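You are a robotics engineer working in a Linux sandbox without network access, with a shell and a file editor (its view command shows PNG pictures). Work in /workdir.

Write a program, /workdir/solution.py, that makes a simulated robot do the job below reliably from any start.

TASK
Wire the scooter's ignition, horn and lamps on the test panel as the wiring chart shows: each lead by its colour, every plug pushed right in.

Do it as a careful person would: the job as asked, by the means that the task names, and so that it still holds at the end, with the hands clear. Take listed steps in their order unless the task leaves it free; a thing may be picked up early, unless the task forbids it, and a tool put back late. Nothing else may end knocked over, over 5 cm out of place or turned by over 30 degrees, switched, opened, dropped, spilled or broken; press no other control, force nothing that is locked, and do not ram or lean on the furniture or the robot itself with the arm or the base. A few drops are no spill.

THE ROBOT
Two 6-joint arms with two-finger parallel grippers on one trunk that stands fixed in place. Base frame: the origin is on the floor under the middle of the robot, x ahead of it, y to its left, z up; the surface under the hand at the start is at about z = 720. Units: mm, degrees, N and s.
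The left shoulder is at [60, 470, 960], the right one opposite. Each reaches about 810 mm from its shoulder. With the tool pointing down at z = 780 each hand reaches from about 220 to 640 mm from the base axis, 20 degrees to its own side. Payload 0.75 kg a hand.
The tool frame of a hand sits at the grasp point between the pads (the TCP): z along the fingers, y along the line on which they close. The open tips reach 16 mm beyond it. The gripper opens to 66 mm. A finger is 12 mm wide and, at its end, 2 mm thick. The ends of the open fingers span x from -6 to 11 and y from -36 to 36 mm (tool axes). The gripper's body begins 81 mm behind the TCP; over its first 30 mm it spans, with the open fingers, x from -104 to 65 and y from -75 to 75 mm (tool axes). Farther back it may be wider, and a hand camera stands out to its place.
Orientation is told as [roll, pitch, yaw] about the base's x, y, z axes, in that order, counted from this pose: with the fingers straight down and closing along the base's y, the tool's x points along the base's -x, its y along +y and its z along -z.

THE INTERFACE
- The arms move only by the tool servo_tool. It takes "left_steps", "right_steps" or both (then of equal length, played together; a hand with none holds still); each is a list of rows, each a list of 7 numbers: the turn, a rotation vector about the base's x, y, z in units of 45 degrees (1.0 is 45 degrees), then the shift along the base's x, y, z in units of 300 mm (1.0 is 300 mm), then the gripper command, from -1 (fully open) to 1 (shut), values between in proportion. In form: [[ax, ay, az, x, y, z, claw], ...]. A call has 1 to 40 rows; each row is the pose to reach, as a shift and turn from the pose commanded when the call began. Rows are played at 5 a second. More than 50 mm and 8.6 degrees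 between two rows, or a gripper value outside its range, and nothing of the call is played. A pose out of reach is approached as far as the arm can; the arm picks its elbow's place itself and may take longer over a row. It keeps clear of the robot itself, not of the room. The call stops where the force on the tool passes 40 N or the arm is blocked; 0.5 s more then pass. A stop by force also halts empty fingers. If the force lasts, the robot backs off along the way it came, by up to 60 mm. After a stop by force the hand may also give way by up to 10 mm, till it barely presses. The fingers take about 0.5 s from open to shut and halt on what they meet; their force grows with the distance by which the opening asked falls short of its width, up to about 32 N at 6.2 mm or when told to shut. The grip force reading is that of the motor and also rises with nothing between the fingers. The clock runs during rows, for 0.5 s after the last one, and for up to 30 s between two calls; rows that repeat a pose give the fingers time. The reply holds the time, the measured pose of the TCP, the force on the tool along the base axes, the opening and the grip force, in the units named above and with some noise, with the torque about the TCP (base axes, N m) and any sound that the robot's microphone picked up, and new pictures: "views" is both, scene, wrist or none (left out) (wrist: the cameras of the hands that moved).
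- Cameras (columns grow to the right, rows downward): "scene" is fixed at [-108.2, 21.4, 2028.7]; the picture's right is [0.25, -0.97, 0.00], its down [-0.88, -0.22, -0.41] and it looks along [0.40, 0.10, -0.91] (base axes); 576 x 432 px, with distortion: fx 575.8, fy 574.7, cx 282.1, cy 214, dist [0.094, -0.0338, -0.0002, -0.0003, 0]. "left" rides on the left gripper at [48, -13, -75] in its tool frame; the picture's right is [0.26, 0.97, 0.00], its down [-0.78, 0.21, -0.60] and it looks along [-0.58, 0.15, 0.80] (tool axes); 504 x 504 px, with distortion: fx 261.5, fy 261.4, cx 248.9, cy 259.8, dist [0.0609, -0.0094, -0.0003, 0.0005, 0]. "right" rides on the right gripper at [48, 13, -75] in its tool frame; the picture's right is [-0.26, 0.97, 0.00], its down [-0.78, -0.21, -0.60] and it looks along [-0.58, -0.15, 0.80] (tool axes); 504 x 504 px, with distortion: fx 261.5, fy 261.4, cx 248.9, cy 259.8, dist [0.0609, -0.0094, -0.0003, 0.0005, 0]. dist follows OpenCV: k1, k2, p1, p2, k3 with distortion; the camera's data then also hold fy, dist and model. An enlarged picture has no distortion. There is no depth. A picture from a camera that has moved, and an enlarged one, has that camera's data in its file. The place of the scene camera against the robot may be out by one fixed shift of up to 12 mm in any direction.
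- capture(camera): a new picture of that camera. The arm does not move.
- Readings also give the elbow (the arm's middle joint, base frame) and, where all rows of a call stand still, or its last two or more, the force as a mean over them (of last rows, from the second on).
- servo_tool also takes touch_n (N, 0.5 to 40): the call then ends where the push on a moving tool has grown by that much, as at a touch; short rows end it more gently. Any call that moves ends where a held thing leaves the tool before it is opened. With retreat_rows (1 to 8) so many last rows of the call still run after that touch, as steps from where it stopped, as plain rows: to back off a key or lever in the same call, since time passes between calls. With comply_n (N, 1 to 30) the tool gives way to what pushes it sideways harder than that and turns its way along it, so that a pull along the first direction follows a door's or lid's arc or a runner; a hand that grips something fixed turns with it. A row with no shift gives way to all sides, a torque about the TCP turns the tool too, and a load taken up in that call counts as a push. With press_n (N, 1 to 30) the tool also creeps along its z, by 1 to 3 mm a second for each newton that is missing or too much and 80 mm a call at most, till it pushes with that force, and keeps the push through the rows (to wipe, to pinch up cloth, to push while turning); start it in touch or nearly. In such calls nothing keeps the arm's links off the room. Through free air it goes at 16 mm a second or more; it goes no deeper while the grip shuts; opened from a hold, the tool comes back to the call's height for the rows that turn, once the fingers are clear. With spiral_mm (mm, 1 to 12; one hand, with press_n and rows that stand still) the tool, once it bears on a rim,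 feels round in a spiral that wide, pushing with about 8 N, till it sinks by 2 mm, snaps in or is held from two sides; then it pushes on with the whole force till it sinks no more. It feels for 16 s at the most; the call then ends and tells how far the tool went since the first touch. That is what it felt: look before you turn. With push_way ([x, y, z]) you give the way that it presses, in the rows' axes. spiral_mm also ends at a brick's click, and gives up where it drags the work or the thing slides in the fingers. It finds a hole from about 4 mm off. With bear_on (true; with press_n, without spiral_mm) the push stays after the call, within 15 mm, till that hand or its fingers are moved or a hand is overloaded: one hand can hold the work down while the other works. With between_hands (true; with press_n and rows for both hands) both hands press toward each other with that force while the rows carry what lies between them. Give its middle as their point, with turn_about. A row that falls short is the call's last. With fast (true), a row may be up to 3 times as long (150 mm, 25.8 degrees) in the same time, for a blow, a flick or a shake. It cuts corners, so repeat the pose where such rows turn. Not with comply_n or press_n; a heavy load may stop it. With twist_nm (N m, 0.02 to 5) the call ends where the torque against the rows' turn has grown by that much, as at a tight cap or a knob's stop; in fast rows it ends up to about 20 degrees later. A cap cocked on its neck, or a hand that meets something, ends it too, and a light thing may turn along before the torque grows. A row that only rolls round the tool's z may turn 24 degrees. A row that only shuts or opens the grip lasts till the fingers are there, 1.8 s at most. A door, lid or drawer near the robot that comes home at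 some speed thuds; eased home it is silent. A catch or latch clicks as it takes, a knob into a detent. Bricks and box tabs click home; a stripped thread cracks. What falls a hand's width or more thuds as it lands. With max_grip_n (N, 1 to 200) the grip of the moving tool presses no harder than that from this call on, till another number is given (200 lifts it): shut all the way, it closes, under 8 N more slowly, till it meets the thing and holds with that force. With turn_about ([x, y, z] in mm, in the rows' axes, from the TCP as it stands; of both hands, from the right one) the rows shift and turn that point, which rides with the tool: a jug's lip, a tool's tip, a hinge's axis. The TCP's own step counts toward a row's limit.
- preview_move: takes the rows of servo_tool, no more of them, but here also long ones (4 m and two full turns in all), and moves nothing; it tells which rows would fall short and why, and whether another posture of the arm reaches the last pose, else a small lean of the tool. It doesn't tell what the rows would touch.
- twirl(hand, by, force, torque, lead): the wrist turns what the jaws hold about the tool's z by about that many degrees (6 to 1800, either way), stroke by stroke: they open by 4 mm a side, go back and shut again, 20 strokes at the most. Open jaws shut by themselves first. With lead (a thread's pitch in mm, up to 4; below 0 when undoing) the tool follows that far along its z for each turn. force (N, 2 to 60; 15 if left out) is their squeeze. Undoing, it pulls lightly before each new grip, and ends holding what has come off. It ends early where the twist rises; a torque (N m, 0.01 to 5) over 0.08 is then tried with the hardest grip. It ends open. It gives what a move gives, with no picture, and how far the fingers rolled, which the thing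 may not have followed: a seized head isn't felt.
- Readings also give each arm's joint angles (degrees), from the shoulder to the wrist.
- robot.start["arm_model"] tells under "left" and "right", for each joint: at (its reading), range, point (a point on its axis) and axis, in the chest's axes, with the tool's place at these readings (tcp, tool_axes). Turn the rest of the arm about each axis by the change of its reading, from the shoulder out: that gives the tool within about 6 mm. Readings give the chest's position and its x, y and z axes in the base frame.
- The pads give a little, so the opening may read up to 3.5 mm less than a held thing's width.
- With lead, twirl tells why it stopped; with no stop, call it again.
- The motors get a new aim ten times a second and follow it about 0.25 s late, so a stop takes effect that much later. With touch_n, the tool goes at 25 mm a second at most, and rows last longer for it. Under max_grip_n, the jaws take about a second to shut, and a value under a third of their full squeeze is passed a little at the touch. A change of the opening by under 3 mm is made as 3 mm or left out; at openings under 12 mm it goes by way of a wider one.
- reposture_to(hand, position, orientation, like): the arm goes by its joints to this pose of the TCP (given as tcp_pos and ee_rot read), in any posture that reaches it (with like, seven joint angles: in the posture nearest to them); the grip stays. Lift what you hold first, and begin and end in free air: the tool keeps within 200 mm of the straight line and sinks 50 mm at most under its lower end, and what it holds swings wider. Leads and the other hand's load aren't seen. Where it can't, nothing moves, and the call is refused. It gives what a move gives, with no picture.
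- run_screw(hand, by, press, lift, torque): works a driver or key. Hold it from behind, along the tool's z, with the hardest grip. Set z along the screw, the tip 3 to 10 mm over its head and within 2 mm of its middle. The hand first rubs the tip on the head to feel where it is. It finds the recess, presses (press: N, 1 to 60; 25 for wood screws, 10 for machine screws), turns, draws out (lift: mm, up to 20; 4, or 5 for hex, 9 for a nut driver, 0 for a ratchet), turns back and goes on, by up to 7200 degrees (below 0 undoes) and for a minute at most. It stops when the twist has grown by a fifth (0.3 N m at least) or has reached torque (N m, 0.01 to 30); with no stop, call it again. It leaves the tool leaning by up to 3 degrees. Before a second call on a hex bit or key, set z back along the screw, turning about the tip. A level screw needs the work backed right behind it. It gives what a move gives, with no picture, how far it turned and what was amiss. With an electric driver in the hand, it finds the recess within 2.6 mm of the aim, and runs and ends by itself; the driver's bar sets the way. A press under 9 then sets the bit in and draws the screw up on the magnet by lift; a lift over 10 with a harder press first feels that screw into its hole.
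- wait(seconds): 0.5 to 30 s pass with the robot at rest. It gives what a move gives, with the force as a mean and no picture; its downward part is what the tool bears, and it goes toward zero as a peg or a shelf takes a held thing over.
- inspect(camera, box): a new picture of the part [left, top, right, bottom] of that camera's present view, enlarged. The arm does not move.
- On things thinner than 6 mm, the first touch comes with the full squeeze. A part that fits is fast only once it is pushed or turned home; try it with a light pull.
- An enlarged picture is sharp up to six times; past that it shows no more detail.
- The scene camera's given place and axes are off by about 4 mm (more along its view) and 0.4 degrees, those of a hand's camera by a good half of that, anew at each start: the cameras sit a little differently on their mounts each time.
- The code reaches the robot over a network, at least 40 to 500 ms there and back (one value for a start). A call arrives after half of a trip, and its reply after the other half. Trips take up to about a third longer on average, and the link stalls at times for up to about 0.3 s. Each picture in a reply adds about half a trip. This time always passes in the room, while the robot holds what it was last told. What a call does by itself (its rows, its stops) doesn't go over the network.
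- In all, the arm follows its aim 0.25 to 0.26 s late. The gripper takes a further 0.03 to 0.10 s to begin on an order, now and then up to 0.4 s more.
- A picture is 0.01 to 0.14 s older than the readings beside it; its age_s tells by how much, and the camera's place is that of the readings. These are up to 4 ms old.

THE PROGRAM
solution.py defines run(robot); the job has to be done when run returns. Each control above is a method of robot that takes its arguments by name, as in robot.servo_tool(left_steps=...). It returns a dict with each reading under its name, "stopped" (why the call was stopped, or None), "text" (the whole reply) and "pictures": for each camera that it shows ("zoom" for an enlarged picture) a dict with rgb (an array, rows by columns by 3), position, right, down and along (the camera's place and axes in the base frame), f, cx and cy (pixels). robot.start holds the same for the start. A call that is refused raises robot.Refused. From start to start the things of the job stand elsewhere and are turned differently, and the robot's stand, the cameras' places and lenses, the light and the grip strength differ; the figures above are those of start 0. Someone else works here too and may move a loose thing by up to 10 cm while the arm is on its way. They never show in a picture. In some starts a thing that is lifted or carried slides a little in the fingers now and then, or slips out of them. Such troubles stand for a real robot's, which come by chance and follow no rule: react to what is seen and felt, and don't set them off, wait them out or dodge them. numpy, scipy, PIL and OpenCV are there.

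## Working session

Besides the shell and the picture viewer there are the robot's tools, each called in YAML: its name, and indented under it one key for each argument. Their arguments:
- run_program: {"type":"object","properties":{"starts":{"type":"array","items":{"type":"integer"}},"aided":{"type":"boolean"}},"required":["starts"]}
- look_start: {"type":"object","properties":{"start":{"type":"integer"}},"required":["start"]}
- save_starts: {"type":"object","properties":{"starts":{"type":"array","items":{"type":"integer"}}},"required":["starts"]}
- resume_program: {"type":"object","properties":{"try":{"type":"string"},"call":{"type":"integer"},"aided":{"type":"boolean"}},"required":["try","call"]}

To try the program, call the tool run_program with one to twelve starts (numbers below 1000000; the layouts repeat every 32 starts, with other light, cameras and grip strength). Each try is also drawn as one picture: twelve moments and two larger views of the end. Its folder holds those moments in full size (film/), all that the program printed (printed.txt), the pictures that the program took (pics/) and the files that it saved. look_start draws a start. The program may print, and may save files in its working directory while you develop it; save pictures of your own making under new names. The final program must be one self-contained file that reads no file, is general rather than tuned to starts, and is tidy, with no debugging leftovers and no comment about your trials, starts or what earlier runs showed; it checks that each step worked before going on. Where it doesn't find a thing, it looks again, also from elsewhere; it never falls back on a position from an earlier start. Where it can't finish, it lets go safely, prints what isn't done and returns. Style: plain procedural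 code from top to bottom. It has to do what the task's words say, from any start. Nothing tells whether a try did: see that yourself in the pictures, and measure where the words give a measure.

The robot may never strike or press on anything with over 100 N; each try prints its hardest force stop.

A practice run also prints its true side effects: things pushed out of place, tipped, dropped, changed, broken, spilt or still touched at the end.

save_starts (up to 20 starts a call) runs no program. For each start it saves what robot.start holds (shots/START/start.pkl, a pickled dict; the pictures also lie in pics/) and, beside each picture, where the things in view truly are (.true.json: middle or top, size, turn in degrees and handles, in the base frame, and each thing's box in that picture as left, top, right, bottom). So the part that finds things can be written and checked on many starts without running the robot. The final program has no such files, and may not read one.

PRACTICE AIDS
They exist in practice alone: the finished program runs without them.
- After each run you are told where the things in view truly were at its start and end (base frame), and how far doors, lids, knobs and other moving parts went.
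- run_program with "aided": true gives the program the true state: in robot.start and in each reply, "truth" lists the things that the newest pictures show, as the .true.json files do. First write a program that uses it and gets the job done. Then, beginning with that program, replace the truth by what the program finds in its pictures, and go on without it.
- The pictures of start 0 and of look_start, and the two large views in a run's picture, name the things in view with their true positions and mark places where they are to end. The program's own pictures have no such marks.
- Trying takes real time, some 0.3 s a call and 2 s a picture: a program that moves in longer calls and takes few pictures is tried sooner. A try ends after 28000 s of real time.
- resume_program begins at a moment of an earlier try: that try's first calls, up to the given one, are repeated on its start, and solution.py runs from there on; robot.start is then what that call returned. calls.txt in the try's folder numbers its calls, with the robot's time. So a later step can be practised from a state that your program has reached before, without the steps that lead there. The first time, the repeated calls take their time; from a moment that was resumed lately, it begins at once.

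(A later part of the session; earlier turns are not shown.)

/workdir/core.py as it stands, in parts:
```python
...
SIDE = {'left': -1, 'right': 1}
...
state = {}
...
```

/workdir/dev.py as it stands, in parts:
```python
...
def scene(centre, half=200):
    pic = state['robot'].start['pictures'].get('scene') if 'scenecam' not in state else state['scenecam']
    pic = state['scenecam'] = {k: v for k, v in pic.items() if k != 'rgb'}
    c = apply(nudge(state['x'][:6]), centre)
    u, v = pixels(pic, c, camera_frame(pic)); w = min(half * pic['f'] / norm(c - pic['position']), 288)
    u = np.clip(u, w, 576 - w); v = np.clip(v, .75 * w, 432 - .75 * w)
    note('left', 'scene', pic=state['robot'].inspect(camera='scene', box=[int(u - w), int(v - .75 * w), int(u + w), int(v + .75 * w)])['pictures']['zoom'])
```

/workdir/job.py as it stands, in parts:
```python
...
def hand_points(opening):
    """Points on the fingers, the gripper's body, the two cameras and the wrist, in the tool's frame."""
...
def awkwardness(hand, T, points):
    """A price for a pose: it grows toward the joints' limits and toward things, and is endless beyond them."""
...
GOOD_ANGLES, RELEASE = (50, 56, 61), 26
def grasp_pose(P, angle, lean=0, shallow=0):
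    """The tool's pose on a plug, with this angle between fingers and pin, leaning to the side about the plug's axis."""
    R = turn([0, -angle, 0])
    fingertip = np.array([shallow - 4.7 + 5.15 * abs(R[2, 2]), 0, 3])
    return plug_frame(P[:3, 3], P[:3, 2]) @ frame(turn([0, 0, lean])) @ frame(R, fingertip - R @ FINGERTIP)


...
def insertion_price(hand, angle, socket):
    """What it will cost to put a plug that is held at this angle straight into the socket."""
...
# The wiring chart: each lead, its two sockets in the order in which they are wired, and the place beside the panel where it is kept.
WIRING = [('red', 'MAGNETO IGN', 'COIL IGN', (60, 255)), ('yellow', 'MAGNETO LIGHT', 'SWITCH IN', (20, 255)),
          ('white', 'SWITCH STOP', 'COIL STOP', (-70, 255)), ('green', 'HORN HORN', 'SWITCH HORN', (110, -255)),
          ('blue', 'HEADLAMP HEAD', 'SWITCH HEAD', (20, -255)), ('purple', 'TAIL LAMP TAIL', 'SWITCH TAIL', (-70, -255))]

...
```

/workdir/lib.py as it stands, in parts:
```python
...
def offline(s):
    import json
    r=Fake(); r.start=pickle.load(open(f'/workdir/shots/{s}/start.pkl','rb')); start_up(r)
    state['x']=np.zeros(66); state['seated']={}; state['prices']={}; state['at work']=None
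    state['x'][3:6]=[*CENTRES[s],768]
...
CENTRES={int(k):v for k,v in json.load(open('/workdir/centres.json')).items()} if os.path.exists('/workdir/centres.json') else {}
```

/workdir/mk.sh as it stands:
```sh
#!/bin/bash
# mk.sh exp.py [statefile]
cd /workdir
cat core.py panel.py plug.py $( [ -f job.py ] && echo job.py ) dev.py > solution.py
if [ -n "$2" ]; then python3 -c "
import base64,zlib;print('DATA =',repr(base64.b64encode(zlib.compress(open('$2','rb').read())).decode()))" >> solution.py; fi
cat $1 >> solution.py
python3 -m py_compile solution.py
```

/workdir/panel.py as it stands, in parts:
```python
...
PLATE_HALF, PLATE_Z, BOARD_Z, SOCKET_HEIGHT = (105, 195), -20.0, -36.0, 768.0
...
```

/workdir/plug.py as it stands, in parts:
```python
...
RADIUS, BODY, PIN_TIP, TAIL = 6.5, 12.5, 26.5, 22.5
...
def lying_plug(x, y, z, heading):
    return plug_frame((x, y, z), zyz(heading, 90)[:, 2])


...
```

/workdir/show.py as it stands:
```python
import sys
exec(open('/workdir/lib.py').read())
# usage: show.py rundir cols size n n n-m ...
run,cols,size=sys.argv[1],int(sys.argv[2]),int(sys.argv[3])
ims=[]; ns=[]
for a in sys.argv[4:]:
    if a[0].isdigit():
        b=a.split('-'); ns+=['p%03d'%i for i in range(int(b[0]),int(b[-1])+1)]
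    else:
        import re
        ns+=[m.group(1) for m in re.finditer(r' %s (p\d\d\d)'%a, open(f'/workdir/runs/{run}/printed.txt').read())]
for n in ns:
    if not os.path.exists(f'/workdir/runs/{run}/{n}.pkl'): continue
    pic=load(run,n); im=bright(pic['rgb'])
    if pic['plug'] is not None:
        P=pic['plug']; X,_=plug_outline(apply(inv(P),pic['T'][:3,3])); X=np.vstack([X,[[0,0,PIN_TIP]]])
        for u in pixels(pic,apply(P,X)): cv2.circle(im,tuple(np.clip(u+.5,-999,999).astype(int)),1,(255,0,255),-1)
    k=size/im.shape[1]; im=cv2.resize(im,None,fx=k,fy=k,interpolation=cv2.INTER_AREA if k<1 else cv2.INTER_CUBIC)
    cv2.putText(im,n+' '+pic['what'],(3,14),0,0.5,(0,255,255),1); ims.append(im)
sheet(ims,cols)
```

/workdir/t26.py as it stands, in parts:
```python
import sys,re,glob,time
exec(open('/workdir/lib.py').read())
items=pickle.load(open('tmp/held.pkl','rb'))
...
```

```bash
cd /workdir && sed -i "s|    pic = state\['robot'\].start\['pictures'\].get('scene') if 'scenecam' not in state else state\['scenecam'\]|    pic = state['robot'].inspect(camera='scene', box=[0, 0, 576, 432])['pictures']['zoom'] if 'scenecam' not in state else state['scenecam']|" dev.py && ./mk.sh e17.py runs/028_start38/learnt.pkl
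```

```text
(no output)
```

resume_program:
  try: "runs/028_start38"
  call: 24

```text
start 38: the program ran to its end; ended at 195 s after 102 calls; force stops 0; side effects: none; picture: runs/030_start38/film.png
truly, at the start (base frame, mm): red lead middle [530.0, 518.0, 735.0]; red plug middle [507.0, 434.0, 739.0], turned 1.0 degrees; red plug middle [555.0, 434.0, 739.0], turned 1.0 degrees; yellow lead middle [440.0, 517.0, 735.0]; yellow plug middle [417.0, 433.0, 739.0], turned 1.0 degrees; yellow plug middle [465.0, 433.0, 739.0], turned 1.0 degrees; white lead middle [349.0, 516.0, 735.0]; white plug middle [327.0, 432.0, 739.0], turned 1.0 degrees; white plug middle [375.0, 432.0, 739.0], turned 1.0 degrees; green lead middle [537.0, -150.0, 735.0]; green plug middle [512.0, -67.0, 739.0], turned 1.0 degrees; green plug middle [560.0, -66.0, 739.0], turned 1.0 degrees; blue lead middle [447.0, -151.0, 735.0]; blue plug middle [422.0, -68.0, 739.0], turned 1.0 degrees; blue plug middle [470.0, -68.0, 739.0], turned 1.0 degrees; purple lead middle [356.0, -152.0, 735.0]
truly, at the end (base frame, mm): red lead middle [530.0, 518.0, 735.0]; red plug middle [506.0, 434.0, 739.0], turned 1.0 degrees; red plug middle [554.0, 435.0, 739.0], turned 1.0 degrees; yellow lead middle [440.0, 517.0, 735.0]; yellow plug middle [416.0, 433.0, 739.0], turned 1.0 degrees; yellow plug middle [464.0, 433.0, 739.0], turned 1.0 degrees; white lead middle [349.0, 516.0, 735.0]; white plug middle [326.0, 432.0, 739.0], turned 1.0 degrees; white plug middle [374.0, 432.0, 739.0], turned 1.0 degrees; green lead middle [415.0, 154.0, 791.0]; green plug middle [449.0, 132.0, 779.0], turned 46.0 degrees; green plug middle [379.0, 217.0, 779.0], turned -159.0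 degrees; blue lead middle [447.0, -151.0, 735.0]; blue plug middle [422.0, -68.0, 739.0], turned 1.0 degrees; blue plug middle [470.0, -67.0, 739.0], turned 1.0 degrees; purple lead middle [356.0, -152.0, 735.0]
 12.6
 107.5 r over p024 7 | -5 -54 50 q 63 59 56 -56 23 64 g 12.6
 107.5 r held p025 0.71 0.07 True [3.0 0.1 14.0] 53.90 | -5 -54 50 q 63 59 56 -56 23 64 g 12.6
 116.6 r enter  [-0.1 -1.3 1.2] [-0.6 -0.1 2.9] [0.4 1.2 4.1] [0.08 0.88 -0.84] | -6 -56 36 q 63 60 56 -56 22 63 g 12.6
 129.7 r pushed  A 3 [0.5 0.4 -4.5] 6  4 [-0.1 0.4 -8.3] 5  9 [0.1 0.4 -9.9] 12  13 [-0.1 0.3 -10.2] 12  17 [-0.4 0.3 -14.1] 14 * 20 [-0.8 0.4 -15.2] 20 * | -7 -57 22 q 62 62 56 -61 20 69 g 12.6
 133.2 r plug p026 green 0.84 0.85 [0.6 -50.7 12.4] [0.00 0.02 -1.00] | -14 -65 38 q 63 58 61 -64 20 72 g 25.6
 133.2 r short  -0.32 | -14 -65 38 q 63 58 61 -64 20 72 g 25.6
RESULT True
 133.2 l scene p027 | -144 251 158 q 24 -4 135 -45 76 134 g 65.9
 133.2 l watch p028 | -145 251 158 q 24 -4 135 -45 76 134 g 65.9
 137.2 r overlook p029 [-150.0 -20.0 -36.0] 27 | -180 -95 143 q 70 33 76 -1 43 -3 g 65.7
 137.2 r plug p030 green 1.00 0.71 [-126.3 -32.0 -24.6] [-0.46 0.86 -0.24] | -180 -95 144 q 70 33 76 -1 43 -3 g 65.7
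 137.2 l options  ((3.59, left)) | -144 251 158 q 24 -4 135 -45 76 134 g 65.9
 145.1 l grasp  3.59 (24, 56, -12, 1.40) [-126.3 -32.0 -24.6] 118.26 | -144 251 158 q 24 -4 135 -45 76 134 g 65.9
 151.7 l plug p031 green 0.99 0.89 [-127.0 -32.0 -25.4] [-0.45 0.85 -0.26] | -130 -41 23 q -56 41 84 9 77 -4 g 23.9
 153.3 l plug p032 green 0.98 0.83 [-127.1 -32.2 -25.8] [-0.46 0.85 -0.26] | -127 -40 -5 q -56 42 87 9 70 -6 g 23.9
 156.8 l down  [0.28 0.05 -0.02 0.14 -0.85 1.00] | -127 -39 -14 q -56 44 87 9 69 -6 g 23.9
 159.7 l held p033 0.72 0.79 True [0.8 0.1 13.8] 57.25 | -127 -37 17 q -56 40 87 9 73 -5 g 12.6
 159.7 l insertion  0.20 35 | -127 -37 17 q -56 40 87 9 73 -5 g 12.6
 166.2 l held p034 0.70 0.19 True [0.6 0.0 14.2] 57.92 | -72 23 62 q -63 35 108 60 72 -139 g 12.6
 168.6 l over p035 18 | -77 30 43 q -63 36 109 61 70 -142 g 12.6
 168.6 l held p036 0.71 0.09 True [0.7 -0.0 14.1] 57.80 | -77 30 43 q -63 36 109 61 70 -142 g 12.6
 174.7 l enter  [-0.1 1.0 2.7] [-0.0 -0.0 2.9] [-1.00 0.33 -0.98] [1.0 -0.9 -2.4] | -76 28 32 q -63 38 108 61 69 -143 g 12.6
 185.6 l pushed  B 3 [0.3 0.1 -7.2] 4  9 [-0.1 0.3 -10.3] 13  13 [-0.4 0.4 -12.2] 15  17 [-0.7 0.2 -14.7] 12 * 20 [-0.6 0.2 -14.9] 15 * | -76 28 20 q -63 41 107 60 69 -143 g 12.6
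 189.1 l plug p037 green 1.00 0.75 [-67.6 35.1 12.1] [0.01 0.01 -1.00] | -86 20 37 q -65 38 107 58 71 -142 g 25.6
 189.1 l short  -0.51 | -86 20 37 q -65 38 107 58 71 -142 g 25.6
RESULT True
 194.9 l scene p038 | -135 250 264 q -7 -19 115 -4 85 -8 g 65.7
```

```bash
cd /workdir; python3 show.py 030_start38 6 330 scene watch; grep -E "scene|STOP|SHORT|held" runs/030_start38/printed.txt | cut -c1-130 | head -20
```

```text
  73.1 r held p006 0.79 2.45 True [2.9 0.2 13.6] 49.98 | 62 -262 10 q 31 53 70 47 49 87 g 12.6
  82.1 l scene p007 | -143 251 160 q 24 -4 135 -45 77 134 g 65.9
  84.6 l scene p009 | -143 251 160 q 24 -4 135 -45 77 134 g 65.9
  86.9 l scene p011 | -144 251 159 q 24 -4 135 -45 77 134 g 65.9
  93.6 l scene p013 | -144 251 159 q 24 -4 135 -45 76 134 g 65.9
  96.2 l scene p015 | -144 251 159 q 24 -4 135 -45 76 134 g 65.9
  98.1 l scene p017 | -144 251 159 q 24 -4 135 -45 76 134 g 65.9
 100.1 l scene p019 | -144 251 159 q 24 -4 135 -45 76 134 g 65.9
 102.2 l scene p021 | -144 251 159 q 24 -4 135 -45 76 134 g 65.9
 105.5 r held p023 0.71 0.98 True [3.0 0.2 13.9] 53.83 | -10 -60 49 q 63 58 55 -42 27 50 g 12.6
 107.5 r held p025 0.71 0.07 True [3.0 0.1 14.0] 53.90 | -5 -54 50 q 63 59 56 -56 23 64 g 12.6
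 133.2 l scene p027 | -144 251 158 q 24 -4 135 -45 76 134 g 65.9
 159.7 l held p033 0.72 0.79 True [0.8 0.1 13.8] 57.25 | -127 -37 17 q -56 40 87 9 73 -5 g 12.6
 166.2 l held p034 0.70 0.19 True [0.6 0.0 14.2] 57.92 | -72 23 62 q -63 35 108 60 72 -139 g 12.6
 168.6 l held p036 0.71 0.09 True [0.7 -0.0 14.1] 57.80 | -77 30 43 q -63 36 109 61 70 -142 g 12.6
 194.9 l scene p038 | -135 250 264 q -7 -19 115 -4 85 -8 g 65.7
```

View /workdir/tmp/m.png

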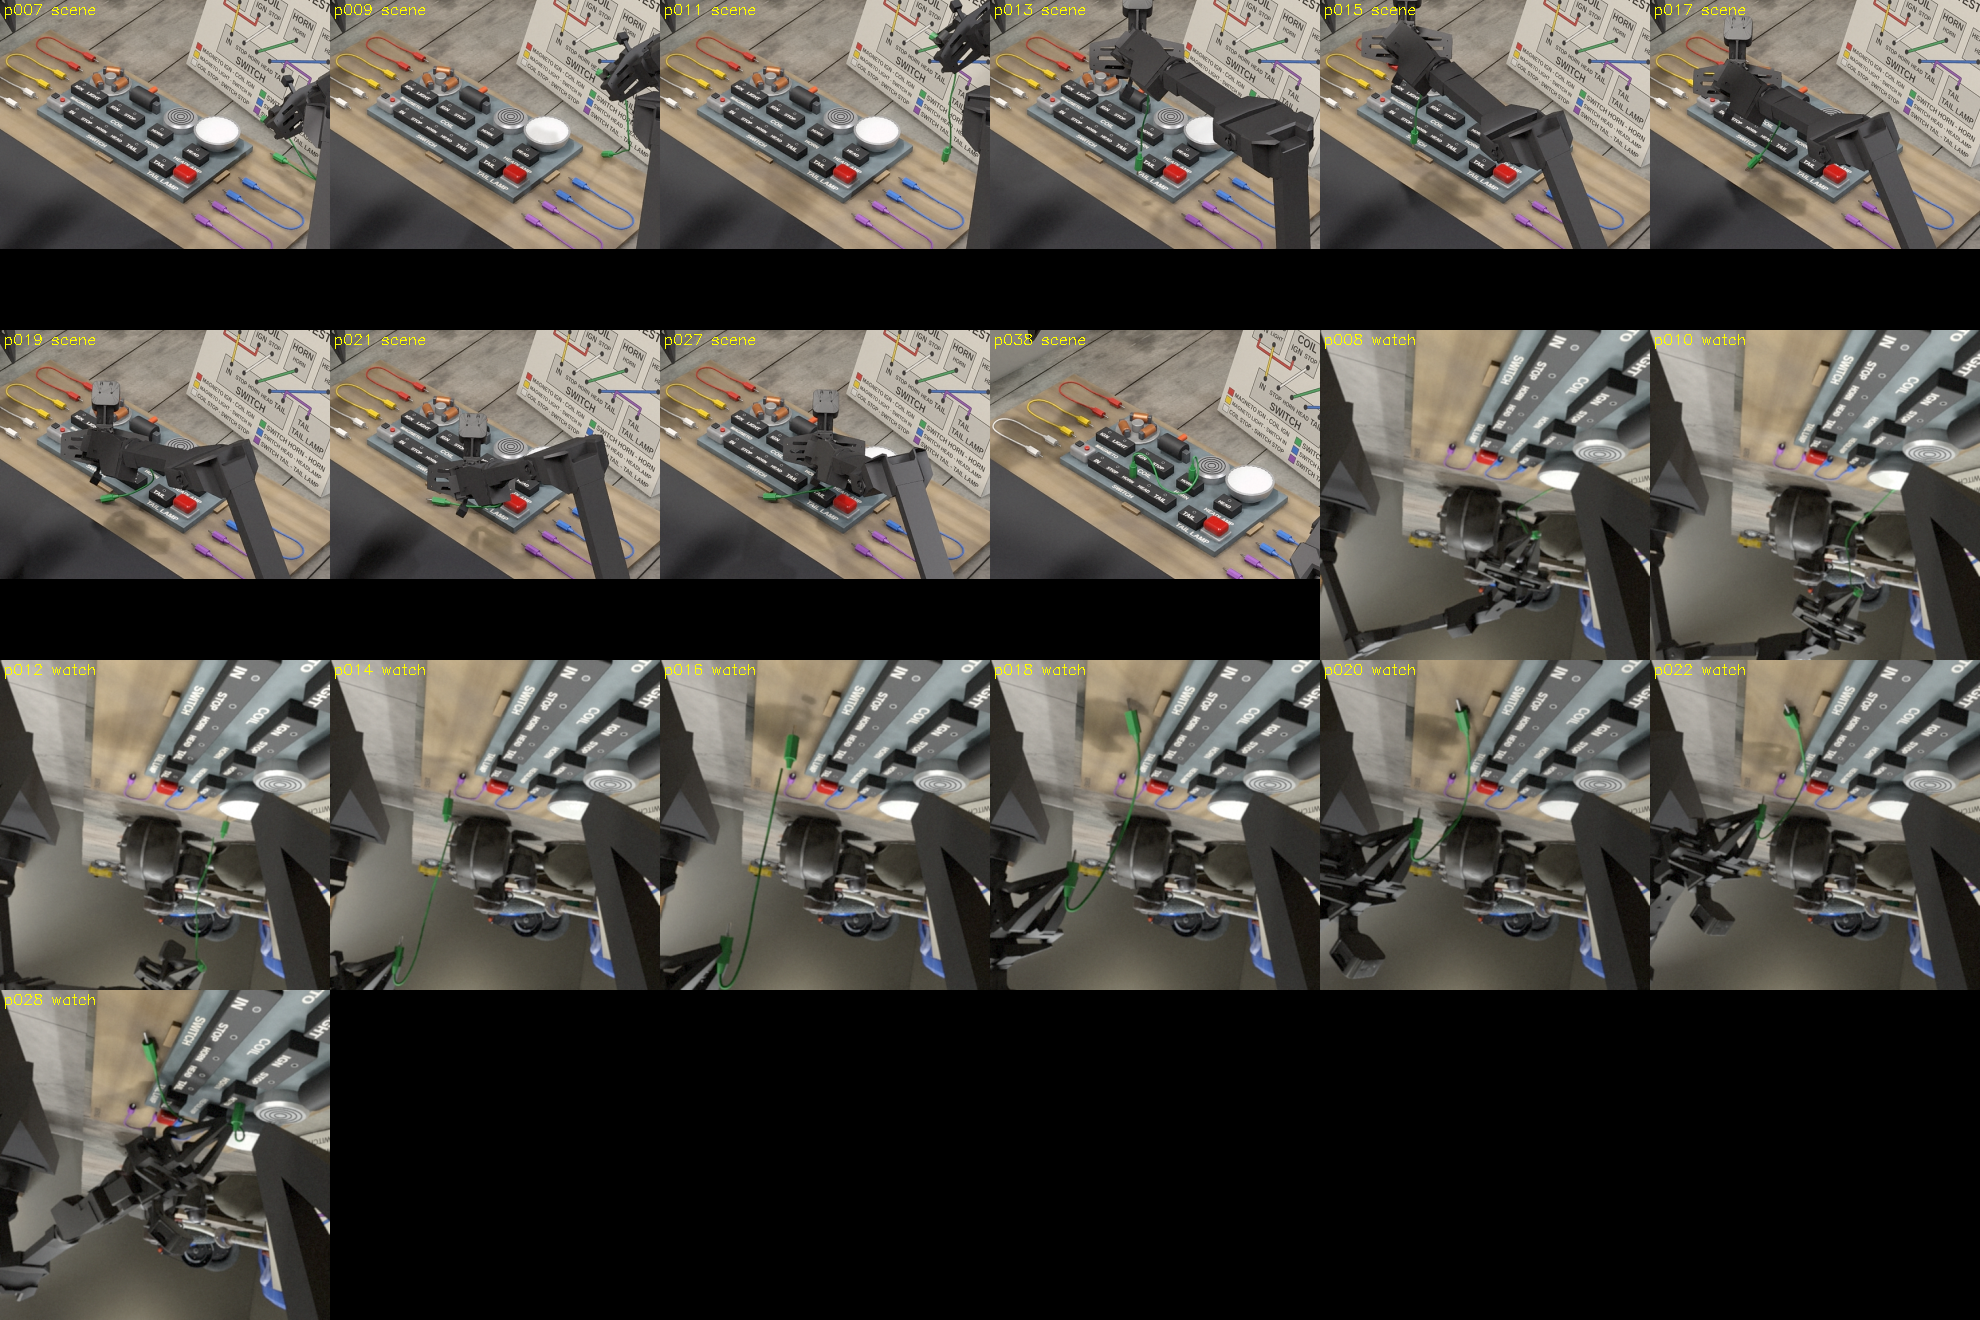

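```bash
cd /workdir && cat > t27.py <<'E'
import sys
exec(open('/workdir/lib.py').read())
order=['MAGNETO IGN','COIL IGN','MAGNETO LIGHT','SWITCH IN','COIL STOP','SWITCH STOP','HORN HORN','SWITCH HORN','HEADLAMP HEAD','SWITCH HEAD','TAIL LAMP TAIL','SWITCH TAIL']
def direct(hand,P,socket):
    best=np.inf
    for angle in GOOD_ANGLES:
        on=insertion_price(hand,angle,socket)
        if on==np.inf: continue
        for opening,shallow in ((32,0),(24,1.4)):
            pts=hand_points(opening)
            for lean in (0,-7,7,-12,12):
                G=grasp_pose(P,angle,lean,shallow); pr=on+shallow*1.5+4*(1+G[2,2])
                if pr<best: best=min(best,pr+awkwardness(hand,G,pts))
    return best
socket=sys.argv[1]; ys=eval(sys.argv[2]); L=(23,3,6,17,1)
res={}
for s in L:
    offline(s); state['seated']={k:'x' for k in order[:order.index(socket)]}
    print(s,CENTRES[s],'insert', [(k,[round(insertion_price(h,50,k),1) for h in SIDE]) for k in (socket,)], end=' ')
    state['seated'].popitem(); a=order[order.index(socket)-1]; print(a,[round(min(insertion_price(h,an,a) for an in GOOD_ANGLES),1) for h in SIDE]); state['seated'][a]='x'
    for y in ys:
        for x in (-125,-140,-155,-170):
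            for h in (60,75,90,105,120,135,150):
                res[s,y,x,h]=min(direct(hand,lying_plug(x,y,BOARD_Z+7,h),socket) for hand in SIDE)
for y in ys:
    print('y',y,' headings 60..150, layouts',L)
    for x in (-125,-140,-155,-170):
        print(x,' | '.join(' '.join('%2s'%('.' if res[s,y,x,h]==np.inf else int(res[s,y,x,h])) for h in (60,75,90,105,120,135,150)) for s in L))
E
(python3 t27.py 'SWITCH STOP' '(100,60,20)' > tmp/a.txt; python3 t27.py 'SWITCH HORN' '(20,-20,-60)' >> tmp/a.txt) & python3 t27.py 'SWITCH HEAD' '(-40,-80,-120)' > tmp/b.txt; python3 t27.py 'SWITCH TAIL' '(0,-40,-80)' >> tmp/b.txt; wait; cat tmp/a.txt tmp/b.txt | sed 's/np.float64//g'
```

```text
23 [386.0, 163.0] insert [('SWITCH STOP', [(1.2), inf])] COIL STOP [(0.0), (4.7)]
3 [396.0, 81.0] insert [('SWITCH STOP', [(0.6), (2.4)])] COIL STOP [(0.0), (0.8)]
6 [444.0, 183.0] insert [('SWITCH STOP', [(0.2), inf])] COIL STOP [(0.0), inf]
17 [489.0, 47.0] insert [('SWITCH STOP', [(0.0), (1.9)])] COIL STOP [(0.7), (1.5)]
1 [541.0, 147.0] insert [('SWITCH STOP', [(0.0), inf])] COIL STOP [(0.1), inf]
y 100  headings 60..150, layouts (23, 3, 6, 17, 1)
-125  .  .  .  .  .  .  . |  .  .  .  .  .  .  . |  3  5  8  .  .  .  . |  3  5  8  .  .  .  . |  3  5  7  .  .  .  .
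-140  .  .  7  9 12 11 14 |  . 11  4  8 11 10 13 |  3  2  3  6  8  8 10 |  2  3  4  6  8  8 11 |  2  2  3  5  8  7 10
-155  .  .  . 12 11  7 13 |  .  .  7  6  8  6 12 |  6  2  2  4  6  4  9 |  2  2  3  4  5  4  9 |  2  2  2  3  5  3  9
-170  .  .  .  . 13 10 12 |  .  .  .  8 10  9 11 |  8  6  2  3  4  7  9 |  2  2  3  3  4  6  8 |  2  2  2  3  3  6  8
y 60  headings 60..150, layouts (23, 3, 6, 17, 1)
-125  .  .  .  .  .  .  . |  .  .  .  .  .  .  . |  3  5  8  .  .  .  . |  4  6  8  .  .  .  . |  3  5  7  .  .  .  .
-140  .  .  7  9  9 10 11 |  . 11  5  7  8  9 10 |  3  2  3  6  6  7  8 |  3  4  5  7  8  9 10 |  2  2  3  5  6  7  8
-155  .  .  . 10  9  7  8 |  .  .  7  6  6  6  7 |  6  2  2  3  4  4  4 |  3  4  4  5  5  5  5 |  2  2  3  3  4  4  4
-170  .  .  .  . 12  8  7 |  .  .  .  8  9  6  6 |  8  6  2  3  4  4  4 |  3  3  4  4  5  5  4 |  2  2  2  3  4  4  4
y 20  headings 60..150, layouts (23, 3, 6, 17, 1)
-125  .  .  .  .  .  .  . |  .  .  .  .  .  .  . |  .  .  .  .  .  .  . |  .  .  .  .  .  .  . |  .  .  .  .  .  .  .
-140  .  .  7  9 10 10 10 |  . 11  6  8  9 10  9 |  3  2  4  6  6  7  6 |  5  6  6  8  8 10 13 |  2  3  4  6  7  8  8
-155  .  .  . 12  9  7  7 |  .  .  9  7  7  7  6 |  6  2  2  4  4  4  4 |  4  5  5  6  7  9 10 |  2  3  4  4  4  5  5
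-170  .  .  .  . 12  8  7 |  .  .  .  9  9  7  6 |  8  6  2  3  4  4  4 |  4  5  5  5  6  8  7 |  2  2  3  4  4  4  4
23 [386.0, 163.0] insert [('SWITCH HORN', [(0.9), (4.9)])] HORN HORN [(0.0), (0.9)]
3 [396.0, 81.0] insert [('SWITCH HORN', [(1.3), (3.3)])] HORN HORN [(0.3), (0.1)]
6 [444.0, 183.0] insert [('SWITCH HORN', [(0.1), inf])] HORN HORN [(0.0), (3.1)]
17 [489.0, 47.0] insert [('SWITCH HORN', [(0.1), (0.6)])] HORN HORN [(0.9), (0.3)]
1 [541.0, 147.0] insert [('SWITCH HORN', [(0.0), inf])] HORN HORN [(0.4), (9.8)]
y 20  headings 60..150, layouts (23, 3, 6, 17, 1)
-125  .  .  .  .  .  .  . |  .  .  .  .  .  .  . |  .  .  .  .  .  .  . |  .  .  .  .  .  .  . |  .  .  .  .  .  .  .
-140  .  .  7  7  8  8  . |  . 12  8  9 10 11  . |  3  2  4  6  6  7  . |  5  5  4  6  7  9  . |  2  3  4  6  7  8  .
-155  .  .  .  9  7  5  9 |  .  . 10  8  8  8 11 |  6  2  2  4  4  4  8 |  4  5  3  5  5  8 12 |  2  3  4  4  4  5  8
-170  .  .  .  .  9  6  6 |  .  .  . 10 10  8  8 |  8  5  2  3  4  4  4 |  4  5  3  4  5  7  7 |  2  2  3  4  4  4  4
y -20  headings 60..150, layouts (23, 3, 6, 17, 1)
-125  .  .  .  .  .  .  . |  .  .  .  .  .  .  . |  3  5  7  .  .  .  . |  8  9 10  .  .  .  . |  5  6  9  .  .  .  .
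-140  .  .  8  7  8  9  8 |  . 12  8  9 10 10 10 |  3  2  3  6  7  7  6 |  8  5  4  6  7  8  8 |  3  4  5  8 11  .  .
-155  .  .  . 10  7  6  5 |  .  . 10  8  8  8  8 |  6  2  2  4  4  4  4 |  7  5  3  4  5  6  7 |  3  4  5  6  8  8  7
-170  .  .  .  .  9  6  5 |  .  .  . 10 10  8  8 |  8  5  2  3  4  4  4 |  6  6  3  3  5  5  6 |  3  4  4  5  6  7  6
y -60  headings 60..150, layouts (23, 3, 6, 17, 1)
-125  .  .  .  .  .  .  . |  .  .  .  .  .  .  . |  3  6  8  .  .  .  . |  9  9 10  .  .  .  . |  6  8 12  .  .  .  .
-140  .  .  8  7  6  9  9 |  . 12  8  8  8 10 10 |  3  3  4  5  5  8  8 |  8  5  4  4  5  7  8 |  5  7 10  .  .  .  .
-155  .  .  .  8  7  6  6 |  .  . 10  8  8  8  8 |  6  3  3  4  5  5  4 |  8  5  3  4  5  5  5 |  4  6  8  .  .  .  .
-170  .  .  .  . 10  6  6 |  .  .  . 10 10  8  8 |  8  6  3  3  5  5  4 |  8  5  3  3  5  5  5 |  4  5  7 12  .  .  .
23 [386.0, 163.0] insert [('SWITCH HEAD', [(0.8), (2.3)])] HEADLAMP HEAD [(0.3), (0.1)]
3 [396.0, 81.0] insert [('SWITCH HEAD', [(3.4), (1.3)])] HEADLAMP HEAD [(0.9), (0.2)]
6 [444.0, 183.0] insert [('SWITCH HEAD', [(0.1), (3.6)])] HEADLAMP HEAD [(0.4), (0.3)]
17 [489.0, 47.0] insert [('SWITCH HEAD', [(0.6), (0.2)])] HEADLAMP HEAD [(3.6), (0.3)]
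1 [541.0, 147.0] insert [('SWITCH HEAD', [(0.0), (5.5)])] HEADLAMP HEAD [(1.5), (1.2)]
y -40  headings 60..150, layouts (23, 3, 6, 17, 1)
-125  .  .  .  .  .  .  . |  .  .  .  .  .  .  . |  3  6  7  .  .  .  . |  9  8 10  .  .  .  . |  5  7 10  .  .  .  .
-140  .  .  8  9 10 12 13 |  .  .  7  .  .  .  . |  3  2  4  5  7  8  9 |  8  5  4  5  6  8 10 |  4  5  7 12  .  .  .
-155  .  .  . 12  9  8  7 |  .  .  8  9  .  .  . |  6  2  3  4  4  4  4 |  8  5  3  4  4  5  5 |  4  5  6  9 17  .  .
-170  .  .  .  . 12  8  8 |  .  .  . 11  .  .  . |  8  5  2  3  4  4  4 |  8  5  3  3  4  4  5 |  3  4  5  7  9  9  8
y -80  headings 60..150, layouts (23, 3, 6, 17, 1)
-125  .  .  .  .  .  .  . |  .  .  .  .  .  .  . |  3  6  8  .  .  .  . |  8  8 10  .  .  .  . |  7 11 14  .  .  .  .
-140  .  .  9 10 10  8  . |  .  .  6  7  .  .  . |  3  4  4  6  7  5  . |  7  4  3  5  6  4  . |  6  9  9 12 14  .  .
-155  .  .  .  8 10  8 12 |  .  . 11  5 11  .  . |  6  3  4  4  5  5  8 |  7  4  3  3  4  4  8 |  6  8  8 10 13 16  .
-170  .  .  .  . 12  9  9 |  .  .  . 11  .  .  . |  8  6  4  4  4  5  5 |  7  4  3  2  4  4  5 |  5  7  8  9 12 15  .
y -120  headings 60..150, layouts (23, 3, 6, 17, 1)
-125  .  .  .  .  .  .  . |  .  .  .  .  .  .  . |  5  7  9  .  .  .  . |  6  7  9  .  .  .  . | 12 12 14  .  .  .  .
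-140  .  .  9 10  9 12 12 |  .  .  6  7  7 11 11 |  4  5  6  9  9 10 10 |  6  3  3  5  5  6  6 | 11  9  8 10 12 14  .
-155  .  .  .  9  8  8  9 |  .  .  7  5  5  7  . |  7  5  5  6  7  7  6 |  6  3  2  3  3  4  4 | 10  9  8  8 10 13 16
-170  .  .  .  .  7  8  9 |  .  .  . 11  4  7  . |  9  7  5  6  6  6  5 |  6  3  2  2  2  4  4 |  8  9  8  8  9 12 14
23 [386.0, 163.0] insert [('SWITCH TAIL', [(3.6), (4.1)])] TAIL LAMP TAIL [(6.7), (1.4)]
3 [396.0, 81.0] insert [('SWITCH TAIL', [inf, (3.7)])] TAIL LAMP TAIL [(6.7), (1.1)]
6 [444.0, 183.0] insert [('SWITCH TAIL', [(1.0), (2.7)])] TAIL LAMP TAIL [(0.3), (0.3)]
17 [489.0, 47.0] insert [('SWITCH TAIL', [(1.4), (0.1)])] TAIL LAMP TAIL [(1.2), (0.2)]
1 [541.0, 147.0] insert [('SWITCH TAIL', [(0.1), (3.1)])] TAIL LAMP TAIL [(0.5), (0.5)]
y 0  headings 60..150, layouts (23, 3, 6, 17, 1)
-125  .  .  .  .  .  .  . |  .  .  .  .  .  .  . |  .  .  .  .  .  .  . |  .  .  .  .  .  .  . |  .  .  .  .  .  .  .
-140  .  . 12  .  .  .  . |  .  . 12  .  .  .  . |  4  3  7 10  .  .  . |  7  4  4  7  .  .  . |  3  4  6  9  .  .  .
-155  .  .  .  .  .  . 16 |  .  . 14 12  .  . 16 |  7  3  4  7  .  . 11 |  7  4  3  5  .  . 11 |  3  4  4  7  .  . 11
-170  .  .  .  .  .  .  . |  .  .  . 15  .  .  . | 10  6  3  5 10  . 10 |  6  5  3  3  8  .  9 |  2  3  4  5  9  .  9
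y -40  headings 60..150, layouts (23, 3, 6, 17, 1)
-125  .  .  .  .  .  .  . |  .  .  .  .  .  .  . |  5  7 11  .  .  .  . |  9  8 12  .  .  .  . |  6  7 12  .  .  .  .
-140  .  .  .  .  .  .  . |  .  .  .  .  .  .  . |  4  4  8  9 11  .  . |  8  5  9  6  9  .  . |  4  5 10 12  .  .  .
-155  .  .  .  .  .  .  . |  .  .  . 13  .  .  . |  7  3  5  8  8  .  . |  8  5  4  5  6  .  . |  4  5  7 10 14  .  .
-170  .  .  .  .  .  .  . |  .  .  . 14  .  .  . | 10  7  3  7  7  .  . |  8  5  3  5  4  .  . |  3  5  6  8  9  .  .
y -80  headings 60..150, layouts (23, 3, 6, 17, 1)
-125  .  .  .  .  .  .  . |  .  .  .  .  .  .  . |  4  7 12  .  .  .  . |  8  8 11  .  .  .  . |  7 10 13  .  .  .  .
-140  .  . 13 14  .  .  . |  .  . 11 11  .  .  . |  5  4  8  9 13 13  . |  7  4  5  6 10  9  . |  6  7  8 10 14  .  .
-155  .  .  . 11  .  .  . |  .  . 15  8 15  .  . |  8  4  7  6 11 10  . |  7  4  3  3  8  7  . |  6  6  7  7 13 14  .
-170  .  .  .  .  .  .  . |  .  .  . 13  .  .  . | 10  8  5  5 10  9  . |  7  4  3  2  7  6  . |  5  7  6  6 11 13  .
```

```bash
cd /workdir && cat > t28.py <<'E'
import re,glob,sys,collections
for d in sorted(glob.glob('runs/'+sys.argv[1]+'*')):
    out=[]
    for l in open(d+'/printed.txt'):
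        if ' pushed ' in l:
            w=l.split('|')[0]; v=w.split()[3]; hand=w.split()[1]
            r=re.findall(r'(\d+) \[(\S+) (\S+) (\S+)\] (-?\d+) (\**)',w)
            if not r: continue
            tail=float(r[0][3])>10
            s=[x[0] for x in r if x[5]]
            out.append(('t' if tail else hand+v if v in 'ABC' else hand)+(s[0] if s else '-'))
        if ' short ' in l: out.append('(%s)'%l.split()[3][:4])
        if l.startswith('RESULT'): out.append('|' if 'True' in l else 'X|')
    print(d[-7:],' '.join(out))
E
python3 t28.py 028
```

```text
start33 lA17 (-0.3) | lA- (3.53) t27 (0.02) | lB9 (-0.2) | lC17 (-0.2) | lA- (1.25) t17 (0.60) t- (-0.4) | lB- (None) X| rC- lC- lC20 (0.08) | X| rC- (1.78) t22 (0.01) | rA- (None) lA17 (-0.4) | rA13 (0.16) | rB- (4.67) t- (2.54) t- (2.71) t- (2.50) t- (2.96) lB- (2.46) t27 (0.56) t- (0.44) | X| X| (0.93) t- (None) t- (-1.3) (1.81) t- (0.78) t- (1.57) t- (1.13) t- (1.47) X| X|
start35 lA- (4.43) t12 (-0.3) | lB22 (-0.4) | lC20 (-0.4) | lA13 (-0.4) | lB17 (-0.5) | lC13 (-0.5) | rA22 (-0.5) | rA17 (-0.2) | rB13 (-0.0) | rC- (None) rC17 (-0.2) | rA20 (1.06) t- (-0.5) | rB17 (-0.2) | (-0.1)
start38 lA13 (-0.3) | lB- (3.82) t22 (-0.5) | lC- (2.93) t17 (-0.7) | lC- lC13 (-0.1) | lA17 (-0.0) | lB17 (-0.2) | rC20 (-0.1) | lA17 (-0.1) | rB13 (-0.1) | rC- (None) lC20 (-0.2) | rA9 (-0.3) | rB- (4.16) t27 (-0.7) |
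start45 lC17 (-0.5) | lA- (3.21) t27 (-0.2) | lA20 (-0.3) | lB17 (-0.3) | lC13 (-0.3) | lA13 (-0.5) | rB- X|
start49 lC17 (-0.5) | lA- (3.42) t25 (0.52) | lB20 (-0.5) | lB13 (-0.7) | lC22 (-0.3) | lA13 (0.06) | rB- (3.87) t- (3.43) t22 (-0.2) | rC20 (0.17) | rC20 (0.11) | rA- (2.19) t- (1.91) t- (1.59) t28 (1.21) t- (1.16) rB- rB- rB- rB- X| X| X| X| X| X| lC- (3.37) t25 (0.56) t- (0.64) | X| X|
start55 lB17 (-0.3) | lC- (3.28) t22 (-0.6) | lA20 (-0.3) | lB- (4.35) t17 (-0.3) | lC17 (-0.1) | lA13 (0.21) | rB13 (-0.2) | lC17 (-0.0) | rA22 (-0.3) | rB17 (-0.3) | rC20 (-0.0) | rA- (1.92) t12 (1.22) t- (-0.1) | (-0.1)
```

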